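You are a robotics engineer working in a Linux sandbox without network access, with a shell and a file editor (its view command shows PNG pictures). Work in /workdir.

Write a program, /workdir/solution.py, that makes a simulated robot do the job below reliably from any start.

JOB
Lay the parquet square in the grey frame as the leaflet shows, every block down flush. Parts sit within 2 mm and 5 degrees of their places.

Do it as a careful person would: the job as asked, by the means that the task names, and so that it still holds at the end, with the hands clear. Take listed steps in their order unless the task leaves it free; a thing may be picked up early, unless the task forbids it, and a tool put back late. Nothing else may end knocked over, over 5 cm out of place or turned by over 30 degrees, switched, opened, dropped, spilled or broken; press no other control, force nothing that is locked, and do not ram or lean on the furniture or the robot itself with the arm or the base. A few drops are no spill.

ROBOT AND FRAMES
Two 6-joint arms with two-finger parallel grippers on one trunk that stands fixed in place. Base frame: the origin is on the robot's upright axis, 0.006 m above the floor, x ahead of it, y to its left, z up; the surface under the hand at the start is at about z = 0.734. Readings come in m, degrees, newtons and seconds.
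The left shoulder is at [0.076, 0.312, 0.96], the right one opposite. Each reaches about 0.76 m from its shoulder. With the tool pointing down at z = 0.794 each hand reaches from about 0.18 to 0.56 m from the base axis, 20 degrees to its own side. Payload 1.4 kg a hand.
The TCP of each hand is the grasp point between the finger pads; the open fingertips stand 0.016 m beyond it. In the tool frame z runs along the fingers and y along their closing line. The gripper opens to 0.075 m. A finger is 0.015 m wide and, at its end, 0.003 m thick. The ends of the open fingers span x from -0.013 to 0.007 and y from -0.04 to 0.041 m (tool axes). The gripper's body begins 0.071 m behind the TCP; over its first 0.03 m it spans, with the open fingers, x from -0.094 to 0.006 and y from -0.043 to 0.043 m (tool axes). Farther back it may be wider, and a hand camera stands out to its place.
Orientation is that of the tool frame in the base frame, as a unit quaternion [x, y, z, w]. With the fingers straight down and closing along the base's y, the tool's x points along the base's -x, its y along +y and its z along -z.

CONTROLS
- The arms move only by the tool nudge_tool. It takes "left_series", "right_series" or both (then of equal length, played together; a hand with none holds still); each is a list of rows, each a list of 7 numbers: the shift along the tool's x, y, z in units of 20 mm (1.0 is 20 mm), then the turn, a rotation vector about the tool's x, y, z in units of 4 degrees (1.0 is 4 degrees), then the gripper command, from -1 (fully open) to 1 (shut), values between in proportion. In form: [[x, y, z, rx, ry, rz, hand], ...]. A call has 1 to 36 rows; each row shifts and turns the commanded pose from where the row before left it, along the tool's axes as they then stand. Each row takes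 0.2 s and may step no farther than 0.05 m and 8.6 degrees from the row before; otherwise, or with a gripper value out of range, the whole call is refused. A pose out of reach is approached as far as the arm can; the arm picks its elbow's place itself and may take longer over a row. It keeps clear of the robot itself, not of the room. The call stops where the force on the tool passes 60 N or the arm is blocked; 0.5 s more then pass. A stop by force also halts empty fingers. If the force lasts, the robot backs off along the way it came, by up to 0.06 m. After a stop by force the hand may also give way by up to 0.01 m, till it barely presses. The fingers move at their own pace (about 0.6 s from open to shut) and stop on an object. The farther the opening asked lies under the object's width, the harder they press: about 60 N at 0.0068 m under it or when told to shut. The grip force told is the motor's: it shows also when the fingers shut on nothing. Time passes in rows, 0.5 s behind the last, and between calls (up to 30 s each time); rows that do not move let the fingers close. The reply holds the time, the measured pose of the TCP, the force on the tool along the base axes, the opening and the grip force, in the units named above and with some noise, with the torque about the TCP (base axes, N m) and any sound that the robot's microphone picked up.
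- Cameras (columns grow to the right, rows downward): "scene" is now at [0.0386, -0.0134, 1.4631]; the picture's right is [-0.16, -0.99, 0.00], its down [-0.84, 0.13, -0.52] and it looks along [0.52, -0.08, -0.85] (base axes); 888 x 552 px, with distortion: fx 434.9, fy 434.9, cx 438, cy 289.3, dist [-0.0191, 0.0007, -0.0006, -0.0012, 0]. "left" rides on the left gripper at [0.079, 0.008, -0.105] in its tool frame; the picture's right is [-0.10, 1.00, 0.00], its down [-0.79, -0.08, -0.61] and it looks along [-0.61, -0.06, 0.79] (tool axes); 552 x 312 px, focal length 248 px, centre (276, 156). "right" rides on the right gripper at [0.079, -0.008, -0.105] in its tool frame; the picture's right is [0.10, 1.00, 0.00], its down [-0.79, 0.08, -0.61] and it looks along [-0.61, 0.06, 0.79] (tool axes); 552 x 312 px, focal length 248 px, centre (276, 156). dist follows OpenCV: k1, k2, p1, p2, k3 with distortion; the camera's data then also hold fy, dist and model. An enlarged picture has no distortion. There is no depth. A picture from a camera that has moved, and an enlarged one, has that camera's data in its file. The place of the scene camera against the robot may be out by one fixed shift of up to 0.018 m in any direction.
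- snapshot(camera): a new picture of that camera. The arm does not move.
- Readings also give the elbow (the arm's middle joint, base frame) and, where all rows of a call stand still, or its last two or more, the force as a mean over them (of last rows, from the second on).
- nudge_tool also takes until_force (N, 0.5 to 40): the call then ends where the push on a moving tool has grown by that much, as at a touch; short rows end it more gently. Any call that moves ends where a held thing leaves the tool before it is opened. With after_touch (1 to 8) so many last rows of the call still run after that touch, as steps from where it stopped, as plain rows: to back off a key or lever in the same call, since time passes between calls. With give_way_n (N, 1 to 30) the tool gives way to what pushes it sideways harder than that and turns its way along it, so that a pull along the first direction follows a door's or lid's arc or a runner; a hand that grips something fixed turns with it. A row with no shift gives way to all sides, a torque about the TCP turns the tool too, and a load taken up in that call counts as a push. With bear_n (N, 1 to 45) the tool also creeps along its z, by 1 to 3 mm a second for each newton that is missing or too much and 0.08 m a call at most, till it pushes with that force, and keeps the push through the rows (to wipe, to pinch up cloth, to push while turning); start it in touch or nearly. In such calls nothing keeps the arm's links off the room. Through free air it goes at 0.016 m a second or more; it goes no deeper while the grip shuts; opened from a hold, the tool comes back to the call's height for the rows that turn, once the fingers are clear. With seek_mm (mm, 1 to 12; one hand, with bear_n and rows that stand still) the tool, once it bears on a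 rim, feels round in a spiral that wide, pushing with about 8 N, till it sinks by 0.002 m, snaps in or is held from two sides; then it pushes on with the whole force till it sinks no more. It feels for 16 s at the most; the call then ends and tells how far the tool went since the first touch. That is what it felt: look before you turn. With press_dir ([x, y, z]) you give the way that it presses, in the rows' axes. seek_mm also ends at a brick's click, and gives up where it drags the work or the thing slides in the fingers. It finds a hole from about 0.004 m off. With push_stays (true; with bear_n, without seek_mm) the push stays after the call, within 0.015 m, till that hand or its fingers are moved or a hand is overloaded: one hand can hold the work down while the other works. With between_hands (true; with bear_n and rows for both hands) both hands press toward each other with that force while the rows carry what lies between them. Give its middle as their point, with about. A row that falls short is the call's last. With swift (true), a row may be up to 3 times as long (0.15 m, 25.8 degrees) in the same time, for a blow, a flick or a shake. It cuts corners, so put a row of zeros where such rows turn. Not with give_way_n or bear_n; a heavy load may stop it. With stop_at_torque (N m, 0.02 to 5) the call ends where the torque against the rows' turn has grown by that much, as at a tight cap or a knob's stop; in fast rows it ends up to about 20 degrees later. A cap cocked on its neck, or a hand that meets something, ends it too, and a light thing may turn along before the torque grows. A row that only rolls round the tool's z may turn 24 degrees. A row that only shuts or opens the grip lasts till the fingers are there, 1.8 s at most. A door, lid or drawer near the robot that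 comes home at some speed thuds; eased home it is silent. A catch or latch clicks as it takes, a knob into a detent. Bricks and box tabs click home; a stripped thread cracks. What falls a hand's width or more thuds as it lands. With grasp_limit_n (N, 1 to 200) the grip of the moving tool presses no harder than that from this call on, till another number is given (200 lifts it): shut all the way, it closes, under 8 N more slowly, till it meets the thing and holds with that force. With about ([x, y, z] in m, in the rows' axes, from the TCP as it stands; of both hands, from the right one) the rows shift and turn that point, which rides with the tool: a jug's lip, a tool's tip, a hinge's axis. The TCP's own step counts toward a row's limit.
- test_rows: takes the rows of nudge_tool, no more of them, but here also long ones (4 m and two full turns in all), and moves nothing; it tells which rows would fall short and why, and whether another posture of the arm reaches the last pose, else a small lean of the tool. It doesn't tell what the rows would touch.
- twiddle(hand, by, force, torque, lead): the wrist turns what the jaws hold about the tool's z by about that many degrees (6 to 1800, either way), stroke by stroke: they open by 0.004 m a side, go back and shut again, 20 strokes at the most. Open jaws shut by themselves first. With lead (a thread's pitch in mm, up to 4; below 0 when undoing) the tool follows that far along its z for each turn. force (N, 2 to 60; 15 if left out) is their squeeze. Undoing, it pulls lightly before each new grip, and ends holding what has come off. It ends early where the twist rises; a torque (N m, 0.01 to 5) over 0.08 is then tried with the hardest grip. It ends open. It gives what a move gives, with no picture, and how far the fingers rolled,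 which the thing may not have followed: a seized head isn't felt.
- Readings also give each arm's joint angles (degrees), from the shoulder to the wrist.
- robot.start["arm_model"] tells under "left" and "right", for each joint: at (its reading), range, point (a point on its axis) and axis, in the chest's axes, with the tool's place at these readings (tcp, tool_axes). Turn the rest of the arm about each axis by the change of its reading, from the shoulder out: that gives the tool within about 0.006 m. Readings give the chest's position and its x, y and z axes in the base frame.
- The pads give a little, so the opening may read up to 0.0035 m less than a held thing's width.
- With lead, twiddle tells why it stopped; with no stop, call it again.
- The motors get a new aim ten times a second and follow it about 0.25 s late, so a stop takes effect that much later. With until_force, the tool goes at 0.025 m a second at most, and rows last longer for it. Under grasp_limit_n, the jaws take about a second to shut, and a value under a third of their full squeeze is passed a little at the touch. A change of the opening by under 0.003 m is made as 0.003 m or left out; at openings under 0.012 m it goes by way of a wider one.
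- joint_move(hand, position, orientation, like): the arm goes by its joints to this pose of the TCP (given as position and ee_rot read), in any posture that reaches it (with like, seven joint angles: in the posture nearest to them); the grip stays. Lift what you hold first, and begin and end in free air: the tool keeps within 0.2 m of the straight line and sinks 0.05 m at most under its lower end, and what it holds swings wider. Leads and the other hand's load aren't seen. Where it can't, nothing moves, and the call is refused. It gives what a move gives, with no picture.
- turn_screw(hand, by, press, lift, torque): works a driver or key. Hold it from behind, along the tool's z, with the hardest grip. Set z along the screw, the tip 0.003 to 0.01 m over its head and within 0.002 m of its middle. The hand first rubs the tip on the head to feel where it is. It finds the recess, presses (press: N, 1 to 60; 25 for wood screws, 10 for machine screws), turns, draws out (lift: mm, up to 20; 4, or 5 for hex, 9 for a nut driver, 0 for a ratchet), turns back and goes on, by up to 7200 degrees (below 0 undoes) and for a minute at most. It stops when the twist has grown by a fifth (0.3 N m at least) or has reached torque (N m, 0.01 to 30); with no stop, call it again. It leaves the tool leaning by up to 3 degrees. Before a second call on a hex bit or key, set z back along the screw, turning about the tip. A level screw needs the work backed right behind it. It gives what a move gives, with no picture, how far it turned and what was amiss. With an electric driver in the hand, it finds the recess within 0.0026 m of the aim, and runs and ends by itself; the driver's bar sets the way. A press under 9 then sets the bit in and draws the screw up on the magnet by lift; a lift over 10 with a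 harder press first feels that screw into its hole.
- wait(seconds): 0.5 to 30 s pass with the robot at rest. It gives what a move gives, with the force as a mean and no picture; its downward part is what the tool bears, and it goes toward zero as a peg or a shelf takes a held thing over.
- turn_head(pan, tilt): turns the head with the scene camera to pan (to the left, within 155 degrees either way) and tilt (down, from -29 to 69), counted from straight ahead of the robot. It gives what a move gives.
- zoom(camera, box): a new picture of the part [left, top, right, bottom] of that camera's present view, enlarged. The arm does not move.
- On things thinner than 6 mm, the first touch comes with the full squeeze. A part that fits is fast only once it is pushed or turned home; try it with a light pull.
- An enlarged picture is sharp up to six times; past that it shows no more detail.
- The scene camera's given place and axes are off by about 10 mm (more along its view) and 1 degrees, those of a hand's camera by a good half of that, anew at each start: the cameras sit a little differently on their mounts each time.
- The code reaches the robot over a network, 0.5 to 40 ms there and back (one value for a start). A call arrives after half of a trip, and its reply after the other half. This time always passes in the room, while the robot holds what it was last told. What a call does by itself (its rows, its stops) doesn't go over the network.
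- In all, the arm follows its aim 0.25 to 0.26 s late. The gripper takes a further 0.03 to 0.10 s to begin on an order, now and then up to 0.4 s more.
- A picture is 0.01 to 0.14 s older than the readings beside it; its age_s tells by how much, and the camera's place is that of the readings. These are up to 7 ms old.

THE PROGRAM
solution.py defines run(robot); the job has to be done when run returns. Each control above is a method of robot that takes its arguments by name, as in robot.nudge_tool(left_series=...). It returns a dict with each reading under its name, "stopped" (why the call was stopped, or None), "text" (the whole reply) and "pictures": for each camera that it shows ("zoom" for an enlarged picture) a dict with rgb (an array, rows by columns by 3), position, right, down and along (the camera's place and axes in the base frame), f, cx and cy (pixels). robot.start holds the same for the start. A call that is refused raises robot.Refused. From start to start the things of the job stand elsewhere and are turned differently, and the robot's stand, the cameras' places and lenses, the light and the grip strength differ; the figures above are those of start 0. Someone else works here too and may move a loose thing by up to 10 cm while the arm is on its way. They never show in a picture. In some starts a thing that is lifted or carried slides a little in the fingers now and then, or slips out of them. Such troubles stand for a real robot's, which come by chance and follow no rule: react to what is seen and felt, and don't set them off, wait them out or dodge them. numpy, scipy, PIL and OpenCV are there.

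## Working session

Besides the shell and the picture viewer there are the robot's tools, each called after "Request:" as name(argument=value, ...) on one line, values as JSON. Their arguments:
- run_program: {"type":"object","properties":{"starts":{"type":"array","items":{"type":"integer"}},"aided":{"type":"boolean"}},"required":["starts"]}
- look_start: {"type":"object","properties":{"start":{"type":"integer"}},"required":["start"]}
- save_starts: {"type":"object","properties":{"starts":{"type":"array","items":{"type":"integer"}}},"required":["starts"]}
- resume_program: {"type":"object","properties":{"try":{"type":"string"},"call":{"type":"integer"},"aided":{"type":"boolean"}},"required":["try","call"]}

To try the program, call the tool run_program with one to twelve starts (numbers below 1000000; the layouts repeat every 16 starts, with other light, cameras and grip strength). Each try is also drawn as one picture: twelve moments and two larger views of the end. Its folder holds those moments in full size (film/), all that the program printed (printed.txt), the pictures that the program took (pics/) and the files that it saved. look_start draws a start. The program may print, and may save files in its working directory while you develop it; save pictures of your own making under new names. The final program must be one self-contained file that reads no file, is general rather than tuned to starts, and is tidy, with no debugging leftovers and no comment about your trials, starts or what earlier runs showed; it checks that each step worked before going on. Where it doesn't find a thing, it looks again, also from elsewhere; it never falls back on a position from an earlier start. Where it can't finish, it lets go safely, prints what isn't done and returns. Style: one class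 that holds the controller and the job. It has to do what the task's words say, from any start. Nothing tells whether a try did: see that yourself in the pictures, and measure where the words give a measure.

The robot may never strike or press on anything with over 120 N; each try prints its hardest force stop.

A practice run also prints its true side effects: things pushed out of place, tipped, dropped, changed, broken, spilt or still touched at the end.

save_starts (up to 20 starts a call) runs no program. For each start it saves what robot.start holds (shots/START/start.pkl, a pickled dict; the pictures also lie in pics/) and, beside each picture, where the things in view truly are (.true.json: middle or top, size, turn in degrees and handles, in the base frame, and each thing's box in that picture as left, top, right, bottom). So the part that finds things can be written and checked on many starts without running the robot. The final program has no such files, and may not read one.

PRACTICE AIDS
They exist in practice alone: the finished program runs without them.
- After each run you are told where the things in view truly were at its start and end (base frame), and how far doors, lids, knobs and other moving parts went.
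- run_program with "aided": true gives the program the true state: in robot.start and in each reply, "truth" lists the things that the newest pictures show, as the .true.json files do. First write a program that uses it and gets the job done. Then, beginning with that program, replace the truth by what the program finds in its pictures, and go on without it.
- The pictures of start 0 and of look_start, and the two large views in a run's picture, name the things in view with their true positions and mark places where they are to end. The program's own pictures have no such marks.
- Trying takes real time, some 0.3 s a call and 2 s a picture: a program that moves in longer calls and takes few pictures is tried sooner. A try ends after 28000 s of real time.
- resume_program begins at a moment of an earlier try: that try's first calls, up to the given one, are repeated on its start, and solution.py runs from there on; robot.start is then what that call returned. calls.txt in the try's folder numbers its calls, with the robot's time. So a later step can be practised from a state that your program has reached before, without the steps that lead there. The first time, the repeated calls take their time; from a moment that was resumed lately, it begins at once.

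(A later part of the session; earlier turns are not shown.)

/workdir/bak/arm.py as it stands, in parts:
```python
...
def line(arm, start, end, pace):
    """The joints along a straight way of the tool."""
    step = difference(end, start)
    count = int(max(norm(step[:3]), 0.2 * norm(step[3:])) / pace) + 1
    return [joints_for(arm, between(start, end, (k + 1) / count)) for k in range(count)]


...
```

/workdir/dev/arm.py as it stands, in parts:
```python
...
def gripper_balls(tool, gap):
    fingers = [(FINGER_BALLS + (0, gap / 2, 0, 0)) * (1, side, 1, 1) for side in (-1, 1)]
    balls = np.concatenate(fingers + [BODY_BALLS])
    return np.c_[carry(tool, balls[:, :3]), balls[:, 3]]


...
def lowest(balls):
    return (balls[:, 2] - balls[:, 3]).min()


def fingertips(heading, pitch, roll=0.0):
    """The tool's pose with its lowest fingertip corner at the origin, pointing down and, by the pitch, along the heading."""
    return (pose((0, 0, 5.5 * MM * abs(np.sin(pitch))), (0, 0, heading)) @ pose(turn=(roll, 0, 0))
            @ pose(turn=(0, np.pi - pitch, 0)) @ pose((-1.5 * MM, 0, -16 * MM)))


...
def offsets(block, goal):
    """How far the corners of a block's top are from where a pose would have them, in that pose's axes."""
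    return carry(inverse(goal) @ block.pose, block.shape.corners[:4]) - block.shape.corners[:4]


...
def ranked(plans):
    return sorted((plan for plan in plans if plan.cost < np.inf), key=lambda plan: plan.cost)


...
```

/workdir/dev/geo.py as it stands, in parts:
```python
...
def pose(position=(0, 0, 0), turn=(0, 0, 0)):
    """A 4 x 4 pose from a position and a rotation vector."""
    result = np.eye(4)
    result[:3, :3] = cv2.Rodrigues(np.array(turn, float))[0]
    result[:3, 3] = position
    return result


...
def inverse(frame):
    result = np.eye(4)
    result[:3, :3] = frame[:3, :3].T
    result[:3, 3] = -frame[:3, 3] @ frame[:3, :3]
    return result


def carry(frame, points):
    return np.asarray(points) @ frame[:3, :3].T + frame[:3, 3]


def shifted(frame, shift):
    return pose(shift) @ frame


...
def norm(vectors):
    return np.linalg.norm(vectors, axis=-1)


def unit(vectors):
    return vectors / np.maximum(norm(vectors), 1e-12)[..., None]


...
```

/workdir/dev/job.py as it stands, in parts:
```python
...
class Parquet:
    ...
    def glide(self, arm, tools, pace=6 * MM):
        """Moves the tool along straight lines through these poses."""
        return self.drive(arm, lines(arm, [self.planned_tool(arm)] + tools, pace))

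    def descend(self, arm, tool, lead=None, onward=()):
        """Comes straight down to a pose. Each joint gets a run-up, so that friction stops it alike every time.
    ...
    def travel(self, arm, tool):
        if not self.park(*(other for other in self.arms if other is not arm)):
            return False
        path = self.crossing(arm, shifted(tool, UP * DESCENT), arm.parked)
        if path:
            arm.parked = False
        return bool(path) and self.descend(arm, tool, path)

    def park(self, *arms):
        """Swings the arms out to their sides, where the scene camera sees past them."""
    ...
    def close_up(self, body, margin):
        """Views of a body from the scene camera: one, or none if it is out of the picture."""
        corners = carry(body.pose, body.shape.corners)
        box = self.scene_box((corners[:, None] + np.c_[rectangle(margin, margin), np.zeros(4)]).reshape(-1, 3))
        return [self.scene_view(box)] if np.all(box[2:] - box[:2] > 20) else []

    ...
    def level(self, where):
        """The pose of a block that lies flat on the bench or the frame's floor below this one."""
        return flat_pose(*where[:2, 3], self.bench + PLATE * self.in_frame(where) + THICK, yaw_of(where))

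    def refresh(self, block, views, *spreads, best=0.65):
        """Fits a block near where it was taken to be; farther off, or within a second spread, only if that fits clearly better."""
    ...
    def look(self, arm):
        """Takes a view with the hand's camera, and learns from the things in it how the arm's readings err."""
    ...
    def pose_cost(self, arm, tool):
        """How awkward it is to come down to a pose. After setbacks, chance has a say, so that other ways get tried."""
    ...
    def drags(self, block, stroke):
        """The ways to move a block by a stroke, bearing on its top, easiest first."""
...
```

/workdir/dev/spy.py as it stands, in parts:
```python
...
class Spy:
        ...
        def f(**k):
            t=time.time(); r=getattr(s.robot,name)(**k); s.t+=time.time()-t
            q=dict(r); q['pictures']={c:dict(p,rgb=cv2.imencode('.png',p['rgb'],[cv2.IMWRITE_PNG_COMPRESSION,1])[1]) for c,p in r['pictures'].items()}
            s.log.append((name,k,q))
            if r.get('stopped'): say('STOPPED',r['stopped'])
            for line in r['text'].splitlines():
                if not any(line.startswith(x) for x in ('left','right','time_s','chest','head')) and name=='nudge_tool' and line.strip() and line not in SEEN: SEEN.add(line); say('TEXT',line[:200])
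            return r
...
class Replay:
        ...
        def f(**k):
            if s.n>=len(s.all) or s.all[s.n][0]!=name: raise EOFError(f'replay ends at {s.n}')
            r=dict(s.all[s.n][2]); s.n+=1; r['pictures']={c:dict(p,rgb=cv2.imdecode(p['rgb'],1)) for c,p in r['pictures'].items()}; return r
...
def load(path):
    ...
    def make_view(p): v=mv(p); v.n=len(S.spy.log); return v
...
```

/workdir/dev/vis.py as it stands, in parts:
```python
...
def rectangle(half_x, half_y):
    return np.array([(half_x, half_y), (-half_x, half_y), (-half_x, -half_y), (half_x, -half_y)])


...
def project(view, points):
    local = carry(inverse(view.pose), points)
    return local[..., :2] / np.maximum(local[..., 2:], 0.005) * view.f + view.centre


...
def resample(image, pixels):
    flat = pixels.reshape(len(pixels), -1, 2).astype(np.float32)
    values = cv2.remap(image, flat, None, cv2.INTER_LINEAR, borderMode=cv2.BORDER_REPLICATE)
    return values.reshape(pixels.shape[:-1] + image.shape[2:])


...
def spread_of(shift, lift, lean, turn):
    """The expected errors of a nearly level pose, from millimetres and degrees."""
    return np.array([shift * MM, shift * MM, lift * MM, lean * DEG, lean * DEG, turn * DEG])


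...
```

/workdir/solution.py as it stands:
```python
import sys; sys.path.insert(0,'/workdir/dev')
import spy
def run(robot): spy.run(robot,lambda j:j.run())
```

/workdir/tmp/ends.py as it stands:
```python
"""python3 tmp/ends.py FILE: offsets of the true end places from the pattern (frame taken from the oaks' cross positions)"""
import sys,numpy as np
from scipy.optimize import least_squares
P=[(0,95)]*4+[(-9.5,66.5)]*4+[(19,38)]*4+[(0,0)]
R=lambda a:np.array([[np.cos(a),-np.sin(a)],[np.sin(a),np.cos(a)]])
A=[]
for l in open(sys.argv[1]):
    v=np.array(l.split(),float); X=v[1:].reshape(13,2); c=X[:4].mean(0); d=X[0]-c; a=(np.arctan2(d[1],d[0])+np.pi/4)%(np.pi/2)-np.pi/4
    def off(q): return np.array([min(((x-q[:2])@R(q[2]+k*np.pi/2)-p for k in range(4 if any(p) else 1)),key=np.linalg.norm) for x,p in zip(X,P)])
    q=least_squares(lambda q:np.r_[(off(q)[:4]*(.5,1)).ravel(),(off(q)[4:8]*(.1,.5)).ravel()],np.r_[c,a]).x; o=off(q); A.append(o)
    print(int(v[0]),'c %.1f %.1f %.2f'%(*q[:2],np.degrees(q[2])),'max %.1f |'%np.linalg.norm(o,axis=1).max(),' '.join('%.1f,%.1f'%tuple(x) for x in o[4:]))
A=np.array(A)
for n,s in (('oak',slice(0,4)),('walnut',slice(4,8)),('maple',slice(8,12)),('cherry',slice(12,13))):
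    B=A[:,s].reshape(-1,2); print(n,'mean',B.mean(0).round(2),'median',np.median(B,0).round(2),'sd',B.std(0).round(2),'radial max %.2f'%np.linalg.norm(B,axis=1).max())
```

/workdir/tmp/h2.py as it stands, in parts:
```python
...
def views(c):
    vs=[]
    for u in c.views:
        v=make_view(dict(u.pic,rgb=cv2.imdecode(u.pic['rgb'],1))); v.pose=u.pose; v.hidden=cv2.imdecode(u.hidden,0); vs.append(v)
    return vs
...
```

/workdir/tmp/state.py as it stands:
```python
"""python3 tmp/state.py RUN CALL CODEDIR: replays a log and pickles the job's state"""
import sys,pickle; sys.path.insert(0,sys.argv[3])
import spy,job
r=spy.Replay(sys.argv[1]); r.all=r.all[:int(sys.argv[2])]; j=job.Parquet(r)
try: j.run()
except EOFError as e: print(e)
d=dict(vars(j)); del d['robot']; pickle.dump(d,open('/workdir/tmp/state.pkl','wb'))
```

```bash
cd /workdir && tail -5 runs/028_start38/calls.txt | cut -c1-150; grep -n "check_flush" runs/028_start38/trace.txt; sed -n 92,309p dev/vis.py
```

```text
430 1066.7 s nudge_tool
431 1070.5 s nudge_tool
432 1070.5 s snapshot
433 1079.0 s nudge_tool
434 1081.3 s nudge_tool
677: 428 check_flush


def gripper_parts(gap):
    return [PALM] + [part for points in FINGER_PARTS for part in both_fingers(points, gap)]


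def make_view(picture):
    camera = pose(picture["position"])
    camera[:3, :3] = Rotation.from_matrix(np.c_[picture["right"], picture["down"], picture["along"]]).as_matrix()
    image = picture["rgb"].astype(np.float32)
    hidden = np.ones(image.shape[:2], np.uint8)
    hidden[5:-5, 5:-5] = 0
    return Record(pose=camera, f=picture["f"], centre=np.array([picture["cx"], picture["cy"]]) - 0.5,
                  image=image, hidden=hidden, maps={})


def project(view, points):
    local = carry(inverse(view.pose), points)
    return local[..., :2] / np.maximum(local[..., 2:], 0.005) * view.f + view.centre


def lookup(image, pixels):
    """The image's values at the nearest pixels inside it."""
    column = np.clip(np.rint(pixels[..., 0]), 0, image.shape[1] - 1).astype(int)
    row = np.clip(np.rint(pixels[..., 1]), 0, image.shape[0] - 1).astype(int)
    return image[row, column]


def resample(image, pixels):
    flat = pixels.reshape(len(pixels), -1, 2).astype(np.float32)
    values = cv2.remap(image, flat, None, cv2.INTER_LINEAR, borderMode=cv2.BORDER_REPLICATE)
    return values.reshape(pixels.shape[:-1] + image.shape[2:])


def hide(view, points, margin):
    """Marks the part of a view that a convex body with these corners covers."""
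    hull = cv2.convexHull(np.clip(project(view, points), -2e4, 2e4).astype(np.int32))
    cv2.fillConvexPoly(view.hidden, hull, 1)
    cv2.polylines(view.hidden, [hull], True, 1, 2 * int(margin) + 1)


def in_sight(view, points, bodies):
    """Which points are in the picture and not behind one of the bodies."""
    seen = lookup(view.hidden, project(view, points)) == 0
    for body in bodies:
        back = inverse(body.pose)
        local, eye = carry(back, points), carry(back, view.pose[:3, 3])
        for hull in body.shape.hulls:
            room = hull[:, 3] - 0.05 * MM - local @ hull[:, :3].T
            rate = (eye - local) @ hull[:, :3].T + 1e-12
            enters = np.where(rate < 0, room / rate, 0).max(axis=1)
            leaves = np.where(rate > 0, room / rate, 1).min(axis=1)
            seen &= np.maximum(enters, 0) >= leaves
    return seen


def moved(bodies, motion):
    return [Record(shape=body.shape, pose=motion @ body.pose) for body in bodies]


def apparent_edges(view, body):
    """The ends of the body's edges, and the steps across their chamfers; seen from low down, a chamfer's inner border makes the outline."""
    shape = body.shape
    sight = carry(inverse(body.pose), view.pose[:3, 3]) - shape.edges[:, 0]
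    from_low = np.sum(sight * shape.bevels * (-1, -1, 1), axis=1) * shape.bevels[:, 2] < 0
    unseen, seen = ((shape.bevels * which[:, None])[:, None] @ body.pose[:3, :3].T for which in (from_low, ~from_low))
    return np.concatenate([carry(body.pose, shape.edges) + unseen, seen], axis=1)


def in_joint(points, edge, edges):
    """Which points on edges have another edge running close beside them."""
    span = edges[:, 1] - edges[:, 0]
    away = points[:, None] - edges[:, 0]
    share = np.clip(np.sum(away * span, axis=2) / norm(span) ** 2, 0, 1)
    beside = (norm(away - share[..., None] * span) < 3.5 * MM) & (np.abs(unit(span[edge]) @ unit(span).T) > 0.995)
    return np.sum(beside & (share > 0) & (share < 1), axis=1) > 1


def edge_bits(view, bodies, others, pivot):
    """Cuts the bodies' visible edges into short bits and tells how each shifts when the bodies move about the pivot."""
    edges = [apparent_edges(view, body) for body in bodies + others]
    own = sum(len(part) for part in edges[:len(bodies)])
    edges = np.concatenate(edges)
    span = edges[:, 1] - edges[:, 0]
    counts = np.clip(norm(span) * view.f / norm(edges.mean(axis=1) - view.pose[:3, 3]) / 14, 1, 60).astype(int)
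    edge = np.repeat(np.arange(len(edges)), counts)
    share = (np.concatenate([np.arange(count) for count in counts]) + 0.7) / (counts[edge] + 0.4)
    middle, half = edges[edge, 0] + share[:, None] * span[edge], 0.45 * span[edge] / (counts[edge, None] + 0.4)
    keep = in_sight(view, middle, [])
    for end in (middle - half, middle + half):
        keep[keep] = in_sight(view, end[keep], bodies + others)
    edge, middle, half = edge[keep], middle[keep], half[keep]
    pixel, stretch = project(view, middle), (project(view, middle + half) - project(view, middle - half)) / 2
    along = unit(stretch)
    normal = along[:, ::-1] * (1, -1)
    chamfer = np.sum(normal * (project(view, middle + edges[edge, 2]) - pixel), axis=1)
    keep = (edge < own) & (norm(stretch) > 1.5)
    apart = pixel[None] - pixel[keep, None]
    across = np.abs(np.einsum("ijk,ik->ij", apart, normal[keep]))
    beside = (np.abs(np.einsum("ijk,ik->ij", apart, along[keep])) < 10) & (np.abs(along[keep] @ along.T) > 0.95)
    blend = np.where(beside & (across < 4.5), across, 0).max(axis=1, initial=0)
    joint = in_joint(middle[keep], edge[keep], edges)
    blend = np.maximum(blend, joint * 1.5 * MM * view.f / norm(middle[keep] - view.pose[:3, 3]))
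    nudged = [project(view, carry(pivot @ pose(step[:3], step[3:]) @ inverse(pivot), middle[keep])) for step in np.eye(6) * 1e-5]
    flow = (np.stack(nudged, axis=-1) - pixel[keep, :, None]) / 1e-5
    return Record(edge=edge[keep], pixel=pixel[keep], stretch=stretch[keep], normal=normal[keep], joint=joint, flow=flow,
                  slope=np.einsum("ij,ijk->ik", normal[keep], flow), noise=np.hypot(0.5, 0.7 * blend), chamfer=chamfer[keep])


def edge_profiles(view, bits, offsets):
    """The contrast across each bit of edge, at these offsets in pixels. In a joint, the step from the dark gap up to the body counts most."""
    grid = (bits.pixel[:, None, None] + offsets[None, :, None, None] * bits.normal[:, None, None]
            + np.linspace(-1, 1, 11)[None, None, :, None] * bits.stretch[:, None, None])
    strips = resample(view.image, grid).mean(axis=2)
    slope = ndimage.gaussian_filter1d(strips, 1.6, axis=1, order=1)
    slope = slope / (ndimage.gaussian_filter1d(strips, 10, axis=1) + 25)
    contrast = 8 * np.sqrt(np.mean(slope ** 2, axis=2) + 4 * np.var(slope, axis=2))
    ceiling = np.where(slope.mean(axis=2) > 0, 0.3, 0.12)
    return contrast / np.hypot(1, contrast * bits.joint[:, None] / ceiling)


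def edge_maps(view, blur):
    """For eight directions, how near each pixel is to an edge; at half the picture's size."""
    if "sharp" not in view.maps:
        image = np.log(cv2.resize(view.image, None, fx=0.5, fy=0.5, interpolation=cv2.INTER_AREA) + 25)
        image = 2 * image - image.mean(axis=2, keepdims=True)
        dx, dy = (cv2.Scharr(image, -1, *order) / 16 for order in ((1, 0), (0, 1)))
        xx, xy, yy = (cv2.GaussianBlur(np.mean(a * b, axis=2), (0, 0), 0.7) for a, b in ((dx, dx), (dx, dy), (dy, dy)))
        clear = cv2.resize(view.hidden, xx.shape[::-1], interpolation=cv2.INTER_NEAREST) == 0
        power = [np.maximum((xx - yy) * np.cos(a) + 2 * xy * np.sin(a) - 0.6 * (xx + yy), 0) for a in np.arange(8) * np.pi / 4]
        view.maps["sharp"] = [(2.5 * part / (xx + yy + 0.02) * clear).astype(np.float32) for part in power]
    if blur not in view.maps:
        size = 2 * int(blur / 4) + 1
        view.maps[blur] = np.array([cv2.GaussianBlur(cv2.dilate(part, np.ones((size, size), np.uint8)), (0, 0), blur / 3)
                                    for part in view.maps["sharp"]])
    return view.maps[blur]


def rough_fit(views, bit_sets, spread):
    """The motion that lays the edges best on the pictures' edges, by a narrowing random search."""
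    random = np.random.default_rng(0)
    gain = max(np.sqrt(np.mean(np.sum((bits.slope * spread) ** 2, axis=1))) for bits in bit_sets)
    slopes = np.concatenate([bits.slope for bits in bit_sets]) * spread
    stiffness = slopes.T @ slopes / len(slopes)
    some = slice(None, None, 1 + len(slopes) // 160)
    weights = [np.bincount(bits.edge)[bits.edge[some]] ** -0.5 for bits in bit_sets]
    guesses = random.normal(size=(2500, 6)) * 1.2
    for blur in (16, 16, 8, 8, 4, 4, 2, 2):
        if blur > max(gain / 2, 2):
            continue
        score = 0
        for view, bits, weight in zip(views, bit_sets, weights):
            maps = edge_maps(view, blur)
            pixels = (bits.pixel[some, :, None] + bits.flow[some] @ (guesses * spread).T + 0.5) / 2
            direction = np.rint(np.arctan2(bits.normal[some, 1], bits.normal[some, 0]) * 8 / np.pi).astype(int) % 8
            column, row = (np.clip(pixels[:, k], 0, maps.shape[2 - k] - 1).astype(int) for k in (0, 1))
            score = score + weight @ maps[direction[:, None], row, column] / sum(map(sum, weights))
        best = guesses[np.argsort(0.003 * np.sum(guesses ** 2, axis=1) - score)[:50]]
        scatter = np.linalg.cholesky(np.linalg.inv(stiffness / (0.3 * blur) ** 2 + 4 * np.eye(6)))
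        guesses = np.r_[best, np.repeat(best, 24, axis=0) + random.normal(size=(1200, 6)) @ scatter.T]
    return best[0] * spread


def fit(sights, pivot, spread, search=True):
    """Finds the one rigid motion that lays the edges of bodies on those in pictures.

    Each sight is a view, the bodies in it that move, and others that may hide them. The spread is the expected size
    of the motion along and about the pivot's axes. The result tells the motion, the share of the visible edges that
    the pictures bear out, and how well each of the six directions is known.
    """
    spread = np.maximum(spread, 1e-6)
    offsets = np.arange(-9, 9.1, 0.5)
    step = np.zeros(6)
    for width in ((None,) if search else ()) + (4.0, 2.5, 2.0):
        here = pivot @ pose(step[:3], step[3:])
        pairs = [(view, edge_bits(view, moved(bodies, here @ inverse(pivot)), others, here)) for view, bodies, others in sights]
        pairs = [pair for pair in pairs if len(pair[1].edge) >= 3]
        if not pairs:
            return Record(pose=pivot, motion=np.eye(4), support=0.0, count=0, edge=np.zeros(0, int), borne=np.zeros(0), contrast=np.zeros(0))
        if width is None:
            step = rough_fit(*zip(*pairs), spread)
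            continue
        profiles = np.concatenate([edge_profiles(view, bits, offsets) for view, bits in pairs])
        slopes, noise, edge, chamfer = (np.concatenate([getattr(bits, name) for _, bits in pairs])
                                        for name in ("slope", "noise", "edge", "chamfer"))
        before, at, after = profiles[:, :-2], profiles[:, 1:-1], profiles[:, 2:]
        peak = np.argmax(at * (at >= before) * (at > after) * np.exp(-0.5 * (offsets[1:-1] / width) ** 2), axis=1)
        before, at, after = (part[np.arange(len(peak)), peak] for part in (before, at, after))
        found = offsets[peak + 1] + 0.25 * np.clip((after - before) / np.maximum(2 * at - before - after, 1e-6), -1, 1)
        change = np.zeros(6)
        for scale in (width, width / 2, width / 3, width / 3):
            miss = found - slopes @ change
            weight = at ** 2 / (at ** 2 + 0.15 ** 2) / noise ** 2 / (1 + (miss / np.maximum(scale, noise)) ** 2) ** 2
            stiffness = (slopes.T * weight) @ slopes + np.diag(spread ** -2)
            change = np.linalg.solve(stiffness, slopes.T @ (weight * found) - step / spread ** 2)
        total = pose(step[:3], step[3:]) @ pose(change[:3], change[3:])
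        step = np.r_[total[:3, 3], turn_of(total)]
    borne = (np.minimum(np.abs(miss), np.abs(miss - 0.5 * chamfer)) < 0.9 + noise) & (at > 0.06)
    return Record(pose=pivot @ total, motion=pivot @ total @ inverse(pivot), support=borne.mean(), count=borne.sum(),
                  covariance=np.linalg.inv(stiffness), edge=edge, borne=borne, contrast=at)


def merit(found):
    """How well the pictures bear out a fitted block, its short edges counting about as much as the long; 0.8 if none is in sight."""
    weight = 1 / (np.bincount(found.edge)[found.edge] + 3)
    return (weight @ (found.borne * np.minimum(found.contrast / 0.15, 1)) + 0.4) / (weight.sum() + 0.5)


def spread_of(shift, lift, lean, turn):
    """The expected errors of a nearly level pose, from millimetres and degrees."""
    return np.array([shift * MM, shift * MM, lift * MM, lean * DEG, lean * DEG, turn * DEG])


def locate(views, body, others, spread, search=True):
    """Fits one body; the result is a body too."""
    result = fit([(view, [body], others) for view in views], body.pose, spread, search)
    result.shape = body.shape
    return result
```

```bash
cd /workdir && cp tmp/state.pkl tmp/state19.pkl && time python3 tmp/state.py runs/028_start38 434 dev; cp tmp/state.pkl tmp/state38.pkl
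cat > tmp/sol_c.py <<'E'
import sys,pickle; sys.path.insert(0,'/workdir/dev')
import spy,job
from job import *
def body(j):
    d=pickle.load(open('/workdir/tmp/state38.pkl','rb')); del d['reading']; vars(j).update(d)
    j.frame.shape=job.FRAME
    for b in j.blocks: b.shape=job.SHAPES[b.kind]
    c=[b for b in j.blocks if b.kind=='cherry'][0]; V=j.close_up(c,0.04)
    for arm in j.arms:
        plans=[]
        for heading,pitch in itertools.product(range(-150,151,15),(-22,-30,-37)):
            tool=fingertips(heading*DEG,pitch*DEG); tool=shifted(tool,c.goal[:3,3]+UP*0.13-carry(tool,arm.camera[:3,3]))
            plans.append(Record(tool=tool,cost=j.pose_cost(arm,tool),h=(heading,pitch)))
        for p in ranked(plans)[:1]:
            print(arm.hand,p.h,p.cost,lowest(gripper_balls(p.tool,.075))-c.goal[2,3]); arm.gap=FULL_GAP
            if j.travel(arm,p.tool):
                v=j.look(arm); V.append(v)
                for m in (0.024,0.07):
                    px=np.clip(project(v,carry(c.goal,np.c_[rectangle(m,m),np.zeros(4)])),0,(552,312))
                    pic=j.robot.zoom(camera=arm.hand,box=[int(x) for x in np.r_[px.min(0),px.max(0)]])['pictures']['zoom']
                    z=make_view(pic); z.pose=v.pose; V.append(z)
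    for v in V: v.maps={}
    pickle.dump((V,j.frame.pose,[(b.kind,b.pose,b.goal) for b in j.blocks]),open('views.pkl','wb'))
    j.park(*j.arms)
def run(robot): spy.run(robot,body)
E
cp tmp/sol_c.py solution.py
```

```text
The parquet square is laid.
real	0m52.639s
user	0m51.995s
sys	0m0.532s
```

Request:
resume_program(try="028_start38", call=434)

```text
start 38: the program ran to its end; ended at 1099 s after 8 calls; force stops 0; side effects: none; picture: runs/029_start38/film.png
truly, at the start (base frame, m): oak border middle [0.346, -0.351, 0.743], turned 7.0 degrees; oak border middle [0.386, -0.446, 0.743], turned -5.0 degrees; oak border middle [0.37, -0.509, 0.743], turned -8.0 degrees; oak border middle [0.374, -0.597, 0.743], turned -4.0 degrees; walnut strip middle [0.57, 0.087, 0.743], turned -9.0 degrees; walnut strip middle [0.422, 0.022, 0.743], turned -11.0 degrees; walnut strip middle [0.319, 0.183, 0.743], turned 18.0 degrees; walnut strip middle [0.607, 0.278, 0.743], turned 115.0 degrees; maple block middle [0.287, -0.016, 0.743], turned -127.0 degrees; maple block middle [0.452, 0.298, 0.743], turned 47.0 degrees; maple block middle [0.355, 0.283, 0.743], turned -103.0 degrees; maple block middle [0.341, 0.099, 0.743], turned -9.0 degrees; cherry square middle [0.564, 0.028, 0.743], turned -176.0 degrees; blue tray middle [0.474, 0.54, 0.746], turned -100.0 degrees; stripped gear middle [0.352, 0.624, 0.738], turned -66.0 degrees; leaflet middle [0.69, -0.291, 0.866], turned -94.0 degrees
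truly, at the end (base frame, m): oak border middle [0.335, -0.169, 0.755], turned -96.0 degrees; oak border middle [0.441, -0.084, 0.755], turned 174.0 degrees; oak border middle [0.42, -0.274, 0.755], turned -6.0 degrees; oak border middle [0.525, -0.189, 0.755], turned 84.0 degrees; walnut strip middle [0.427, -0.111, 0.755], turned -6.0 degrees; walnut strip middle [0.433, -0.247, 0.755], turned -6.0 degrees; walnut strip middle [0.498, -0.177, 0.755], turned 84.0 degrees; walnut strip middle [0.362, -0.181, 0.755], turned 84.0 degrees; maple block middle [0.466, -0.203, 0.755], turned -96.0 degrees; maple block middle [0.393, -0.155, 0.755], turned -96.0 degrees; maple block middle [0.454, -0.143, 0.755], turned 174.0 degrees; maple block middle [0.407, -0.215, 0.755], turned -6.0 degrees; cherry square middle [0.43, -0.18, 0.755], turned 174.0 degrees; stripped gear middle [0.352, 0.624, 0.738], turned -66.0 degrees
right (-105, -22) 0.0 -0.0039332179431581515
```

```bash
cd /workdir && sed -i 's/UP\*0.13-/UP*0.16-/' tmp/sol_c.py && cp tmp/sol_c.py solution.py
```

```text
(no output)
```

Request:
resume_program(try="028_start38", call=434)

```text
start 38: the program ran to its end; ended at 1098 s after 8 calls; force stops 0; side effects: none; picture: runs/030_start38/film.png
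truly, at the start (base frame, m): oak border middle [0.346, -0.351, 0.743], turned 7.0 degrees; oak border middle [0.386, -0.446, 0.743], turned -5.0 degrees; oak border middle [0.37, -0.509, 0.743], turned -8.0 degrees; oak border middle [0.374, -0.597, 0.743], turned -4.0 degrees; walnut strip middle [0.57, 0.087, 0.743], turned -9.0 degrees; walnut strip middle [0.422, 0.022, 0.743], turned -11.0 degrees; walnut strip middle [0.319, 0.183, 0.743], turned 18.0 degrees; walnut strip middle [0.607, 0.278, 0.743], turned 115.0 degrees; maple block middle [0.287, -0.016, 0.743], turned -127.0 degrees; maple block middle [0.452, 0.298, 0.743], turned 47.0 degrees; maple block middle [0.355, 0.283, 0.743], turned -103.0 degrees; maple block middle [0.341, 0.099, 0.743], turned -9.0 degrees; cherry square middle [0.564, 0.028, 0.743], turned -176.0 degrees; blue tray middle [0.474, 0.54, 0.746], turned -100.0 degrees; stripped gear middle [0.352, 0.624, 0.738], turned -66.0 degrees; leaflet middle [0.69, -0.291, 0.866], turned -94.0 degrees
truly, at the end (base frame, m): oak border middle [0.335, -0.169, 0.755], turned -96.0 degrees; oak border middle [0.441, -0.084, 0.755], turned 174.0 degrees; oak border middle [0.42, -0.274, 0.755], turned -6.0 degrees; oak border middle [0.525, -0.189, 0.755], turned 84.0 degrees; walnut strip middle [0.427, -0.111, 0.755], turned -6.0 degrees; walnut strip middle [0.433, -0.247, 0.755], turned -6.0 degrees; walnut strip middle [0.498, -0.177, 0.755], turned 84.0 degrees; walnut strip middle [0.362, -0.181, 0.755], turned 84.0 degrees; maple block middle [0.466, -0.203, 0.755], turned -96.0 degrees; maple block middle [0.393, -0.155, 0.755], turned -96.0 degrees; maple block middle [0.454, -0.143, 0.755], turned 174.0 degrees; maple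 block middle [0.406, -0.216, 0.755], turned -6.0 degrees; cherry square middle [0.43, -0.181, 0.755], turned 174.0 degrees; stripped gear middle [0.352, 0.624, 0.738], turned -66.0 degrees
right (-105, -22) 0.0 0.026066782056841875
```

```bash
cd /workdir && cat > tmp/c1.py <<'E'
import sys,pickle; sys.path.insert(0,'dev')
from job import *
V,F,B=pickle.load(open('runs/030_start38/views.pkl','rb'))
print([(v.image.shape,v.f) for v in V])
c=F@pose(UP*THICK); g=(np.arange(600)-299.5)*0.1*MM
pts=carry(c,np.stack(np.meshgrid(-g,-g,[0],indexing='ij'),-1)[:,:,0])
ims=[resample(v.image,project(v,pts)) for v in V]
cv2.imwrite('tmp/z.png',np.vstack([np.hstack(ims[:2]),np.hstack(ims[2:4])])[...,::-1])
E
python3 tmp/c1.py
```

```text
[((549, 888, 3), 4012.8), ((312, 552, 3), 248.4), ((312, 552, 3), 901.3), ((312, 552, 3), 391.5)][ WARN:0@0.287] global loadsave.cpp:1063 imwrite_ Unsupported depth image for selected encoder is fallbacked to CV_8U.
```

View /workdir/tmp/z.png

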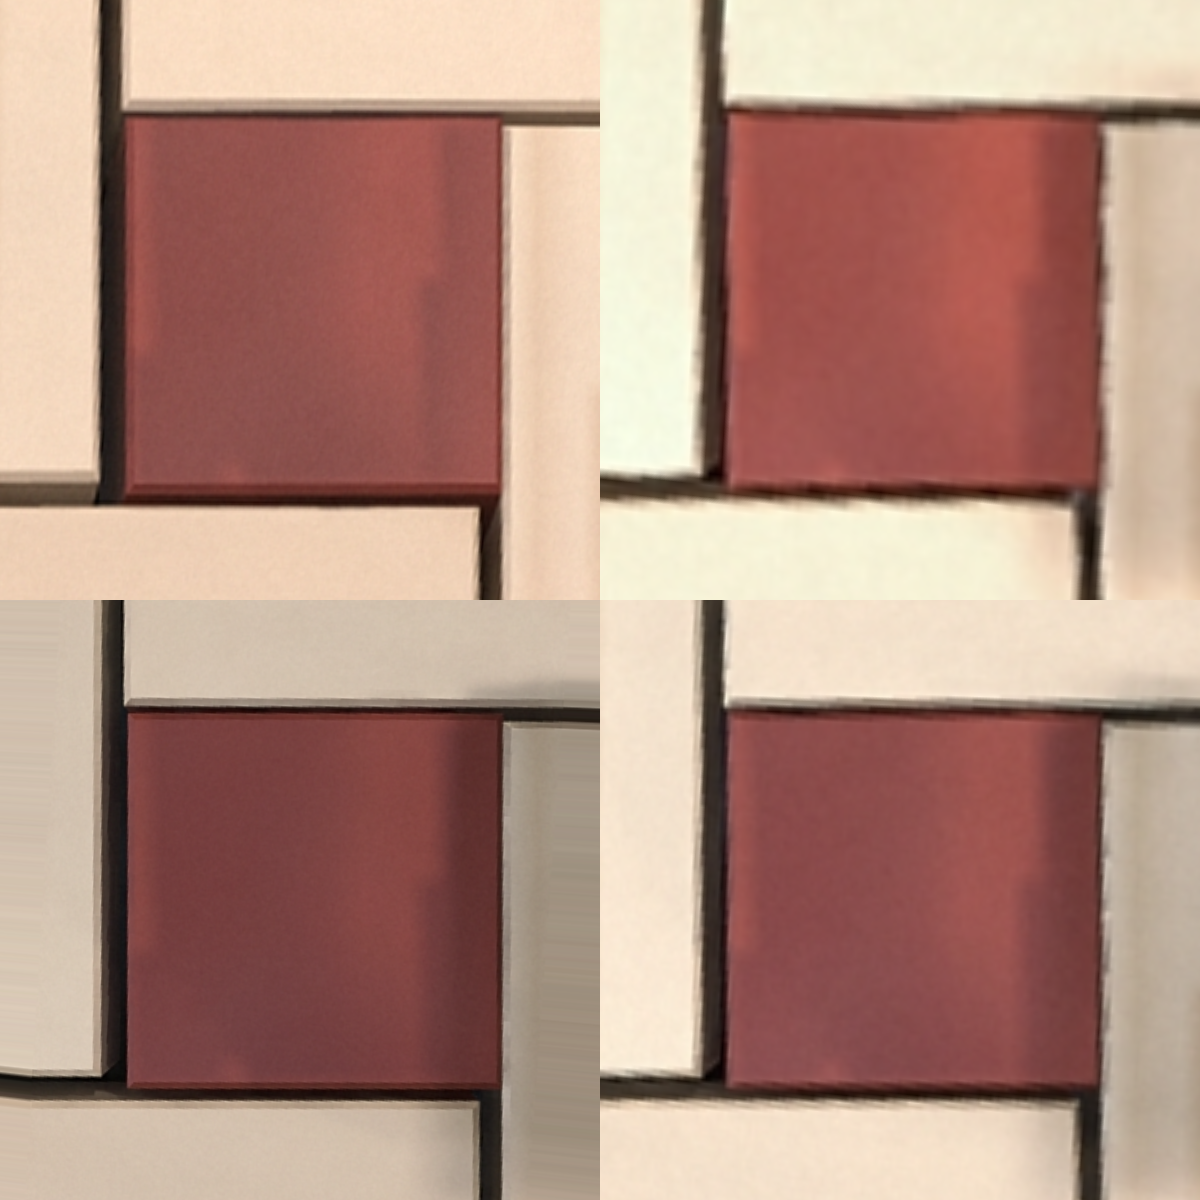

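```bash
cd /workdir; cat > tmp/c2.py <<'E'
import sys,glob,pickle; sys.path.insert(0,'dev')
import spy
from job import *
for p in sorted(glob.glob('runs/02[38]_start*')):
    F=pickle.load(open(p+'/fits.pkl','rb'))
    fs=[f for f in F if f.what=='refresh' and f.index and f.blocks[f.index[0]].kind=='cherry']
    held=[k for k,f in enumerate(fs) if f.blocks[f.index[0]].held]
    if not held or held[-1]+1>=len(fs): continue
    h=fs[held[-1]]; a=fs[held[-1]+1]; e=fs[-1]; I=inverse(h.frame)
    cam=I@h.views[0].pose; y=unit(cam[:3,0]*(1,1,0))[:2]; y=np.round(y); x=np.array([y[1],-y[0]])
    g=lambda T:(np.array([x,y])@(I@T)[:2,3]/MM).round(1)
    print(p[5:],y,'above',g(fs[held[-1]-1].after),'held',g(h.after),'tilt',(np.array([x,y])@(I@h.after)[:2,2]/DEG).round(1),'after',g(a.after),'end',g(e.after))
E
python3 tmp/c2.py
```

```text
023_start16 [0. 1.] above [-1.1  1.1] held [ 0.8 -1. ] tilt [-1.1 -0.1] after [1.3 0.2] end [1.5 0.2]
023_start17 [-0.  1.] above [-0.3  0.4] held [-0.7  0.6] tilt [-0.1 -0.2] after [-0.2 -0.2] end [-0.5 -0.1]
023_start18 [0. 1.] above [0.3 0.8] held [0.4 0.4] tilt [ 0.  -0.9] after [ 0.5 -0.9] end [-0.  -0.6]
023_start20 [0. 1.] above [-0.8  0.3] held [0.3 0.1] tilt [-0.7 -0.2] after [0.7 0.1] end [0.4 0.1]
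023_start22 [-0.  1.] above [1.2 1.5] held [-0.1  1.5] tilt [-0.3  0. ] after [0.5 0.8] end [0.5 1. ]
023_start24 [0. 1.] above [1.4 0.1] held [0.3 0.9] tilt [-0.2 -0.1] after [ 1.7 -1.4] end [ 1.9 -0.9]
023_start25 [0. 1.] above [0.  0.8] held [-0.2  0.2] tilt [ 0.3 -0.6] after [ 0.5 -1. ] end [ 0.7 -0.7]
023_start26 [0. 1.] above [-0.8 -0.1] held [-0.2  0.5] tilt [0.  0.8] after [1.1 0.5] end [1.1 0.4]
023_start27 [-0.  1.] above [-0.5 -0.6] held [1.2 0.3] tilt [-0.4  1.5] after [1.  0.2] end [0.9 0.3]
023_start28 [-0.  1.] above [4.  0.8] held [-0.5  0.3] tilt [-0.1 -0. ] after [-0.6  0.9] end [-0.7  1. ]
023_start31 [-0.  1.] above [1.  1.7] held [-0.3 -1.1] tilt [0.1 1.1] after [ 0.8 -0.4] end [ 0.8 -0.3]
028_start21 [-0.  1.] above [0.5 1. ] held [0.3 0.5] tilt [ 0.1 -0. ] after [ 0.1 -0.4] end [ 0.2 -0.5]
028_start23 [-0.  1.] above [ 0.2 -0.3] held [-0.6 -0.8] tilt [0.4 0.1] after [-0.3 -0.6] end [-0.4 -0.6]
028_start29 [0. 1.] above [ 0.3 -0.4] held [0.8 0.2] tilt [-0.   0.3] after [ 1.1 -0.9] end [ 1.1 -0.9]
028_start30 [-0.  1.] above [ 0.1 -0. ] held [ 0.3 -0.1] tilt [-0.2 -0.1] after [1.5 0.7] end [1.7 0.7]
028_start32 [0. 1.] above [2.4 0.2] held [0.8 0.6] tilt [0.6 1. ] after [0.9 0.5] end [1.  0.5]
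028_start33 [-0.  1.] above [0.2 0.3] held [-1.2 -0.6] tilt [ 0.1 -0.1] after [ 0.3 -0.8] end [ 0.4 -1. ]
028_start34 [0. 1.] above [-0.6 -0. ] held [-1.2 -0.1] tilt [-0.3 -0.8] after [-0.2 -1. ] end [-0.3 -1.1]
028_start35 [-0.  1.] above [0.1 0.4] held [-0.8 -0.5] tilt [0.2 0.4] after [0.3 0.1] end [0.6 0.1]
028_start36 [0. 1.] above [ 1.1 -0.1] held [-0.1 -0.3] tilt [-0.1  0.1] after [ 0.9 -0.4] end [ 0.9 -0.4]
028_start37 [-0.  1.] above [0.9 0.1] held [-0.1  1.1] tilt [-0.1  0.2] after [0.2 1.5] end [0.2 1.6]
028_start38 [-0.  1.] above [-0.5 -0.1] held [0.1 0.9] tilt [0.  0.3] after [-0.1 -1.1] end [ 0.1 -1.2]
028_start39 [-0.  1.] above [-0.6 -0.5] held [-0.7  0.5] tilt [-0.2  0. ] after [1.1 0.6] end [1.2 0.7]
```

```bash
cd /workdir && cat > tmp/c3.py <<'E'
import sys,glob,pickle; sys.path.insert(0,'dev')
import spy
from job import *
S={}
for p in sorted(glob.glob('runs/028_start*'))+sorted(glob.glob('runs/023_start*')):
    D,F,get=spy.load(p); f=[f for f in F if f.what=='refresh'][-1]; k=sum(g.n==f.n and g.what=='refresh' for g in F)-1
    r=get(f.n,'refresh',k)
    if len(r.blocks)==13 and all(b.goal is not None for b in r.blocks):
        for v in r.views: v.image=v.image.astype(np.uint8)
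        S[p[5:]]=r
pickle.dump(S,open('tmp/ends.pkl','wb'))
E
python3 tmp/c3.py; cat > tmp/c4.py <<'E'
import sys,pickle; sys.path.insert(0,'dev')
from job import *
S=pickle.load(open('tmp/ends.pkl','rb')); ims=[]
for n,r in list(S.items())[:12]:
    c=r.frame.pose@pose(UP*THICK); g=(np.arange(400)-199.5)*0.125*MM
    pts=carry(c,np.stack(np.meshgrid(-g,-g,[0],indexing='ij'),-1)[:,:,0]); v=r.views[0]
    im=resample(v.image,project(v,pts)).copy()
    for a in (49,350):
        cv2.line(im,(a,170),(a,230),(0,255,0),1); cv2.line(im,(170,a),(230,a),(0,255,0),1)
    cv2.putText(im,n[-2:],(180,210),0,.8,(255,255,255),2); ims.append(im)
cv2.imwrite('tmp/z.png',np.vstack([np.hstack(ims[k:k+4]) for k in (0,4,8)])[...,::-1])
E
python3 tmp/c4.py
```

```text
(no output)
```

View /workdir/tmp/z.png

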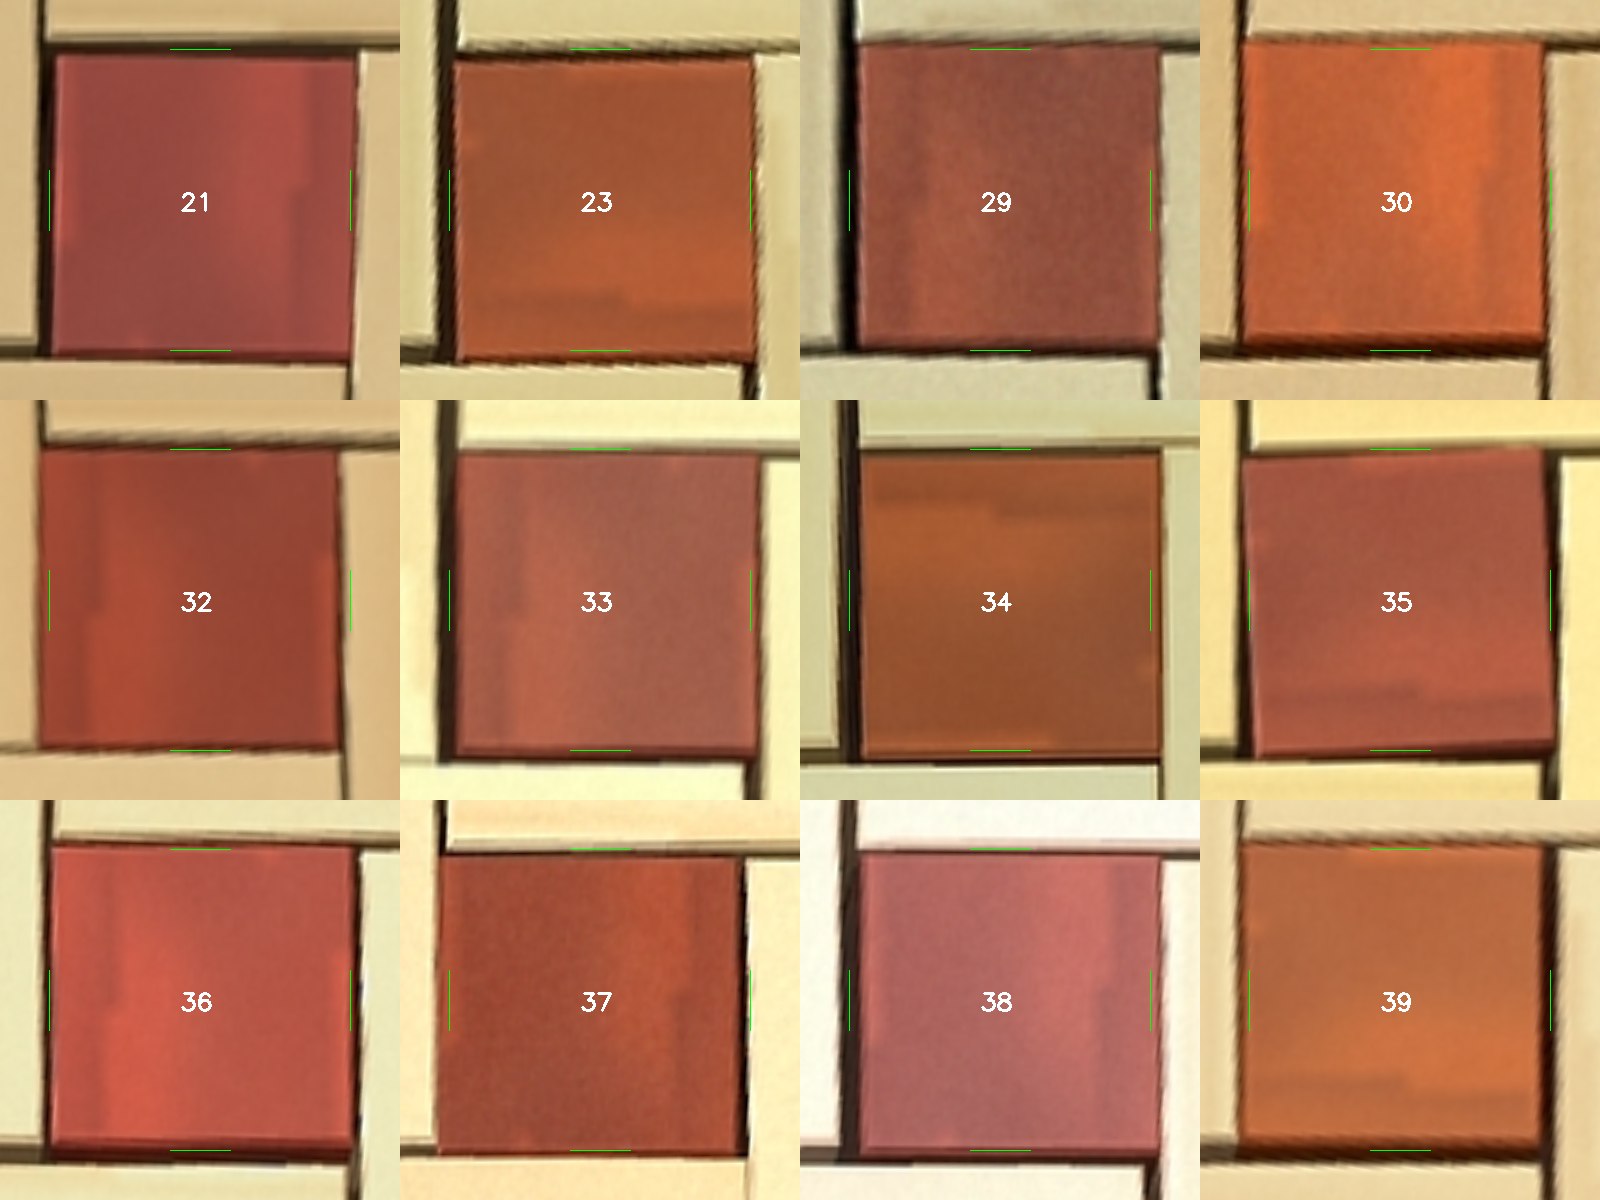

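```bash
cd /workdir && cat > tmp/sol_c2.py <<'E'
import sys,pickle; sys.path.insert(0,'/workdir/dev')
import spy,job
from job import *
def body(j):
    d=pickle.load(open('/workdir/tmp/state38.pkl','rb')); del d['reading']; vars(j).update(d)
    j.frame.shape=job.FRAME
    for b in j.blocks: b.shape=job.SHAPES[b.kind]
    c=[b for b in j.blocks if b.kind=='cherry'][0]; V=[]
    def measure():
        j.park(*j.arms); v=j.close_up(c,0.04); V.extend(v); c.pose=j.level(c.pose); j.refresh(c,v,spread_of(1,.1,.05,1.5)); return offsets(c,c.goal).mean(0)[:2]
    m=measure(); rng=np.random.default_rng(1)
    for bear,over in [(4,0),(4,2),(4,4),(8,0),(8,2),(8,4)]*3:
        s=-m if norm(m)>.8*MM else unit(rng.normal(size=2))*1.5*MM
        plan=j.drags(c,c.goal[:3,:2]@s)[0]; arm=plan.arm; arm.gap=FULL_GAP
        j.travel(arm,shifted(plan.start,UP*.022)); j.look(arm); arm.gap=0
        j.descend(arm,shifted(plan.start,UP*MM),onward=[-UP*MM])
        b=plan.way*(plan.lead+bear*MM); e=b+plan.stroke+over*MM*unit(plan.stroke); T=[]
        for sh in ([b],[e,e],[plan.stroke]):
            j.glide(arm,[shifted(plan.start,x) for x in sh],5*MM); T.append((inverse(c.goal)@j.tool(arm)@pose((1.5*MM,0,16*MM)))[:3,3]/MM)
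        n=measure(); print(bear,over,arm.hand,'from',(m/MM).round(1),'want',(s/MM).round(1),'got',((n-m)/MM).round(1),'tip z %.1f'%T[0][2],(T[1]-T[0]).round(1),(T[2]-T[1]).round(1)); m=n
    for v in V: v.maps={}; v.image=v.image.astype(np.uint8)
    pickle.dump((V,j.frame.pose,[(b.kind,b.pose,b.goal) for b in j.blocks]),open('views.pkl','wb'))
def run(robot): spy.run(robot,body)
E
cp tmp/sol_c2.py solution.py
```

```text
(no output)
```

Request:
resume_program(try="028_start38", call=434)

```text
start 38: the program ran to its end; ended at 1557 s after 182 calls; force stops 0; side effects: none; picture: runs/031_start38/film.png
truly, at the start (base frame, m): oak border middle [0.346, -0.351, 0.743], turned 7.0 degrees; oak border middle [0.386, -0.446, 0.743], turned -5.0 degrees; oak border middle [0.37, -0.509, 0.743], turned -8.0 degrees; oak border middle [0.374, -0.597, 0.743], turned -4.0 degrees; walnut strip middle [0.57, 0.087, 0.743], turned -9.0 degrees; walnut strip middle [0.422, 0.022, 0.743], turned -11.0 degrees; walnut strip middle [0.319, 0.183, 0.743], turned 18.0 degrees; walnut strip middle [0.607, 0.278, 0.743], turned 115.0 degrees; maple block middle [0.287, -0.016, 0.743], turned -127.0 degrees; maple block middle [0.452, 0.298, 0.743], turned 47.0 degrees; maple block middle [0.355, 0.283, 0.743], turned -103.0 degrees; maple block middle [0.341, 0.099, 0.743], turned -9.0 degrees; cherry square middle [0.564, 0.028, 0.743], turned -176.0 degrees; blue tray middle [0.474, 0.54, 0.746], turned -100.0 degrees; stripped gear middle [0.352, 0.624, 0.738], turned -66.0 degrees; leaflet middle [0.69, -0.291, 0.866], turned -94.0 degrees
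truly, at the end (base frame, m): oak border middle [0.335, -0.169, 0.755], turned -96.0 degrees; oak border middle [0.441, -0.084, 0.755], turned 174.0 degrees; oak border middle [0.42, -0.274, 0.755], turned -6.0 degrees; oak border middle [0.525, -0.189, 0.755], turned 84.0 degrees; walnut strip middle [0.427, -0.111, 0.755], turned -6.0 degrees; walnut strip middle [0.433, -0.247, 0.755], turned -6.0 degrees; walnut strip middle [0.498, -0.177, 0.755], turned 84.0 degrees; walnut strip middle [0.362, -0.181, 0.755], turned 84.0 degrees; maple block middle [0.466, -0.203, 0.755], turned -97.0 degrees; maple block middle [0.393, -0.155, 0.755], turned -96.0 degrees; maple block middle [0.454, -0.143, 0.755], turned 174.0 degrees; maple block middle [0.406, -0.216, 0.755], turned -6.0 degrees; cherry square middle [0.431, -0.179, 0.755], turned 174.0 degrees; stripped gear middle [0.352, 0.624, 0.738], turned -66.0 degrees
4 0 right from [-0.1 -1.4] want [0.1 1.4] got [0.3 0.1] tip z 0.7 [ 0.1 -0.   0.2] [1.  0.9 4.7]
4 2 right from [ 0.2 -1.3] want [-0.2  1.3] got [0.7 0.4] tip z 0.6 [0.4 0.8 0.1] [ 0.6 -2.4  2.5]
4 4 right from [ 0.9 -0.9] want [-0.9  0.9] got [-0.5  1.5] tip z 0.4 [-1.1  2.3  0.6] [ 0.2 -4.   1.7]
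8 0 right from [0.3 0.6] want [0.6 1.4] got [0.4 0.1] tip z 0.5 [ 0.4  0.3 -0. ] [1.9 1.1 3.2]
8 2 right from [0.7 0.7] want [-0.7 -0.7] got [0.1 0.2] tip z 0.5 [ 1.1 -1.5  0.4] [-0.9  1.8  2.3]
8 4 right from [0.8 0.9] want [-0.8 -0.9] got [0.  0.1] tip z 0.4 [ 1.  -2.3  0.4] [0.1 2.7 4.7]
4 0 right from [0.8 1. ] want [-0.8 -1. ] got [-0.   0.1] tip z 0.3 [ 0.8 -2.3  0.5] [-0.8 -0.7  2.7]
4 2 right from [0.8 1. ] want [-0.8 -1. ] got [0.2 0. ] tip z 0.3 [ 1.5 -2.2  0.7] [-1.6  2.   2.2]
4 4 right from [1.  1.1] want [-1.  -1.1] got [-0.1 -0.1] tip z 0.6 [ 0.7 -2.4  0.2] [-1.8  1.5  4.3]
8 0 right from [0.9 1. ] want [-0.9 -1. ] got [ 0.3 -0.1] tip z 0.5 [ 1.7 -1.5  0.4] [-0.  -0.4  3.5]
8 2 right from [1.2 0.9] want [-1.2 -0.9] got [-0.  0.] tip z 0.3 [ 1.2 -2.2  0.5] [-2.   1.8  3.5]
8 4 right from [1.1 0.9] want [-1.1 -0.9] got [-0.1 -0.2] tip z 0.3 [ 0.8 -2.3  0.2] [-1.8  1.8  3.4]
4 0 right from [1.1 0.7] want [-1.1 -0.7] got [0.1 0. ] tip z 0.4 [ 1.2 -1.8  0.4] [-2.  -0.6  1.6]
4 2 right from [1.2 0.8] want [-1.2 -0.8] got [-0.1 -0. ] tip z 0.7 [ 0.7 -2.2 -0.1] [-2.4  1.3  2.4]
4 4 right from [1.1 0.8] want [-1.1 -0.8] got [-0.2 -0.1] tip z 0.5 [ 0.9 -2.3  0.3] [-1.   1.9  4.4]
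8 0 right from [0.9 0.7] want [-0.9 -0.7] got [0.1 0. ] tip z 0.4 [ 1.5 -2.2  0.4] [-1.7 -0.5  2.2]
8 2 right from [1.  0.7] want [-1.  -0.7] got [ 0.1 -0.1] tip z 0.2 [ 1.2 -2.4  0.6] [-2.2  2.1  2.3]
8 4 right from [1.1 0.6] want [-1.1 -0.6] got [0.2 0. ] tip z 0.4 [ 0.9 -2.1  0.2] [-0.6  2.4  4.6]
```

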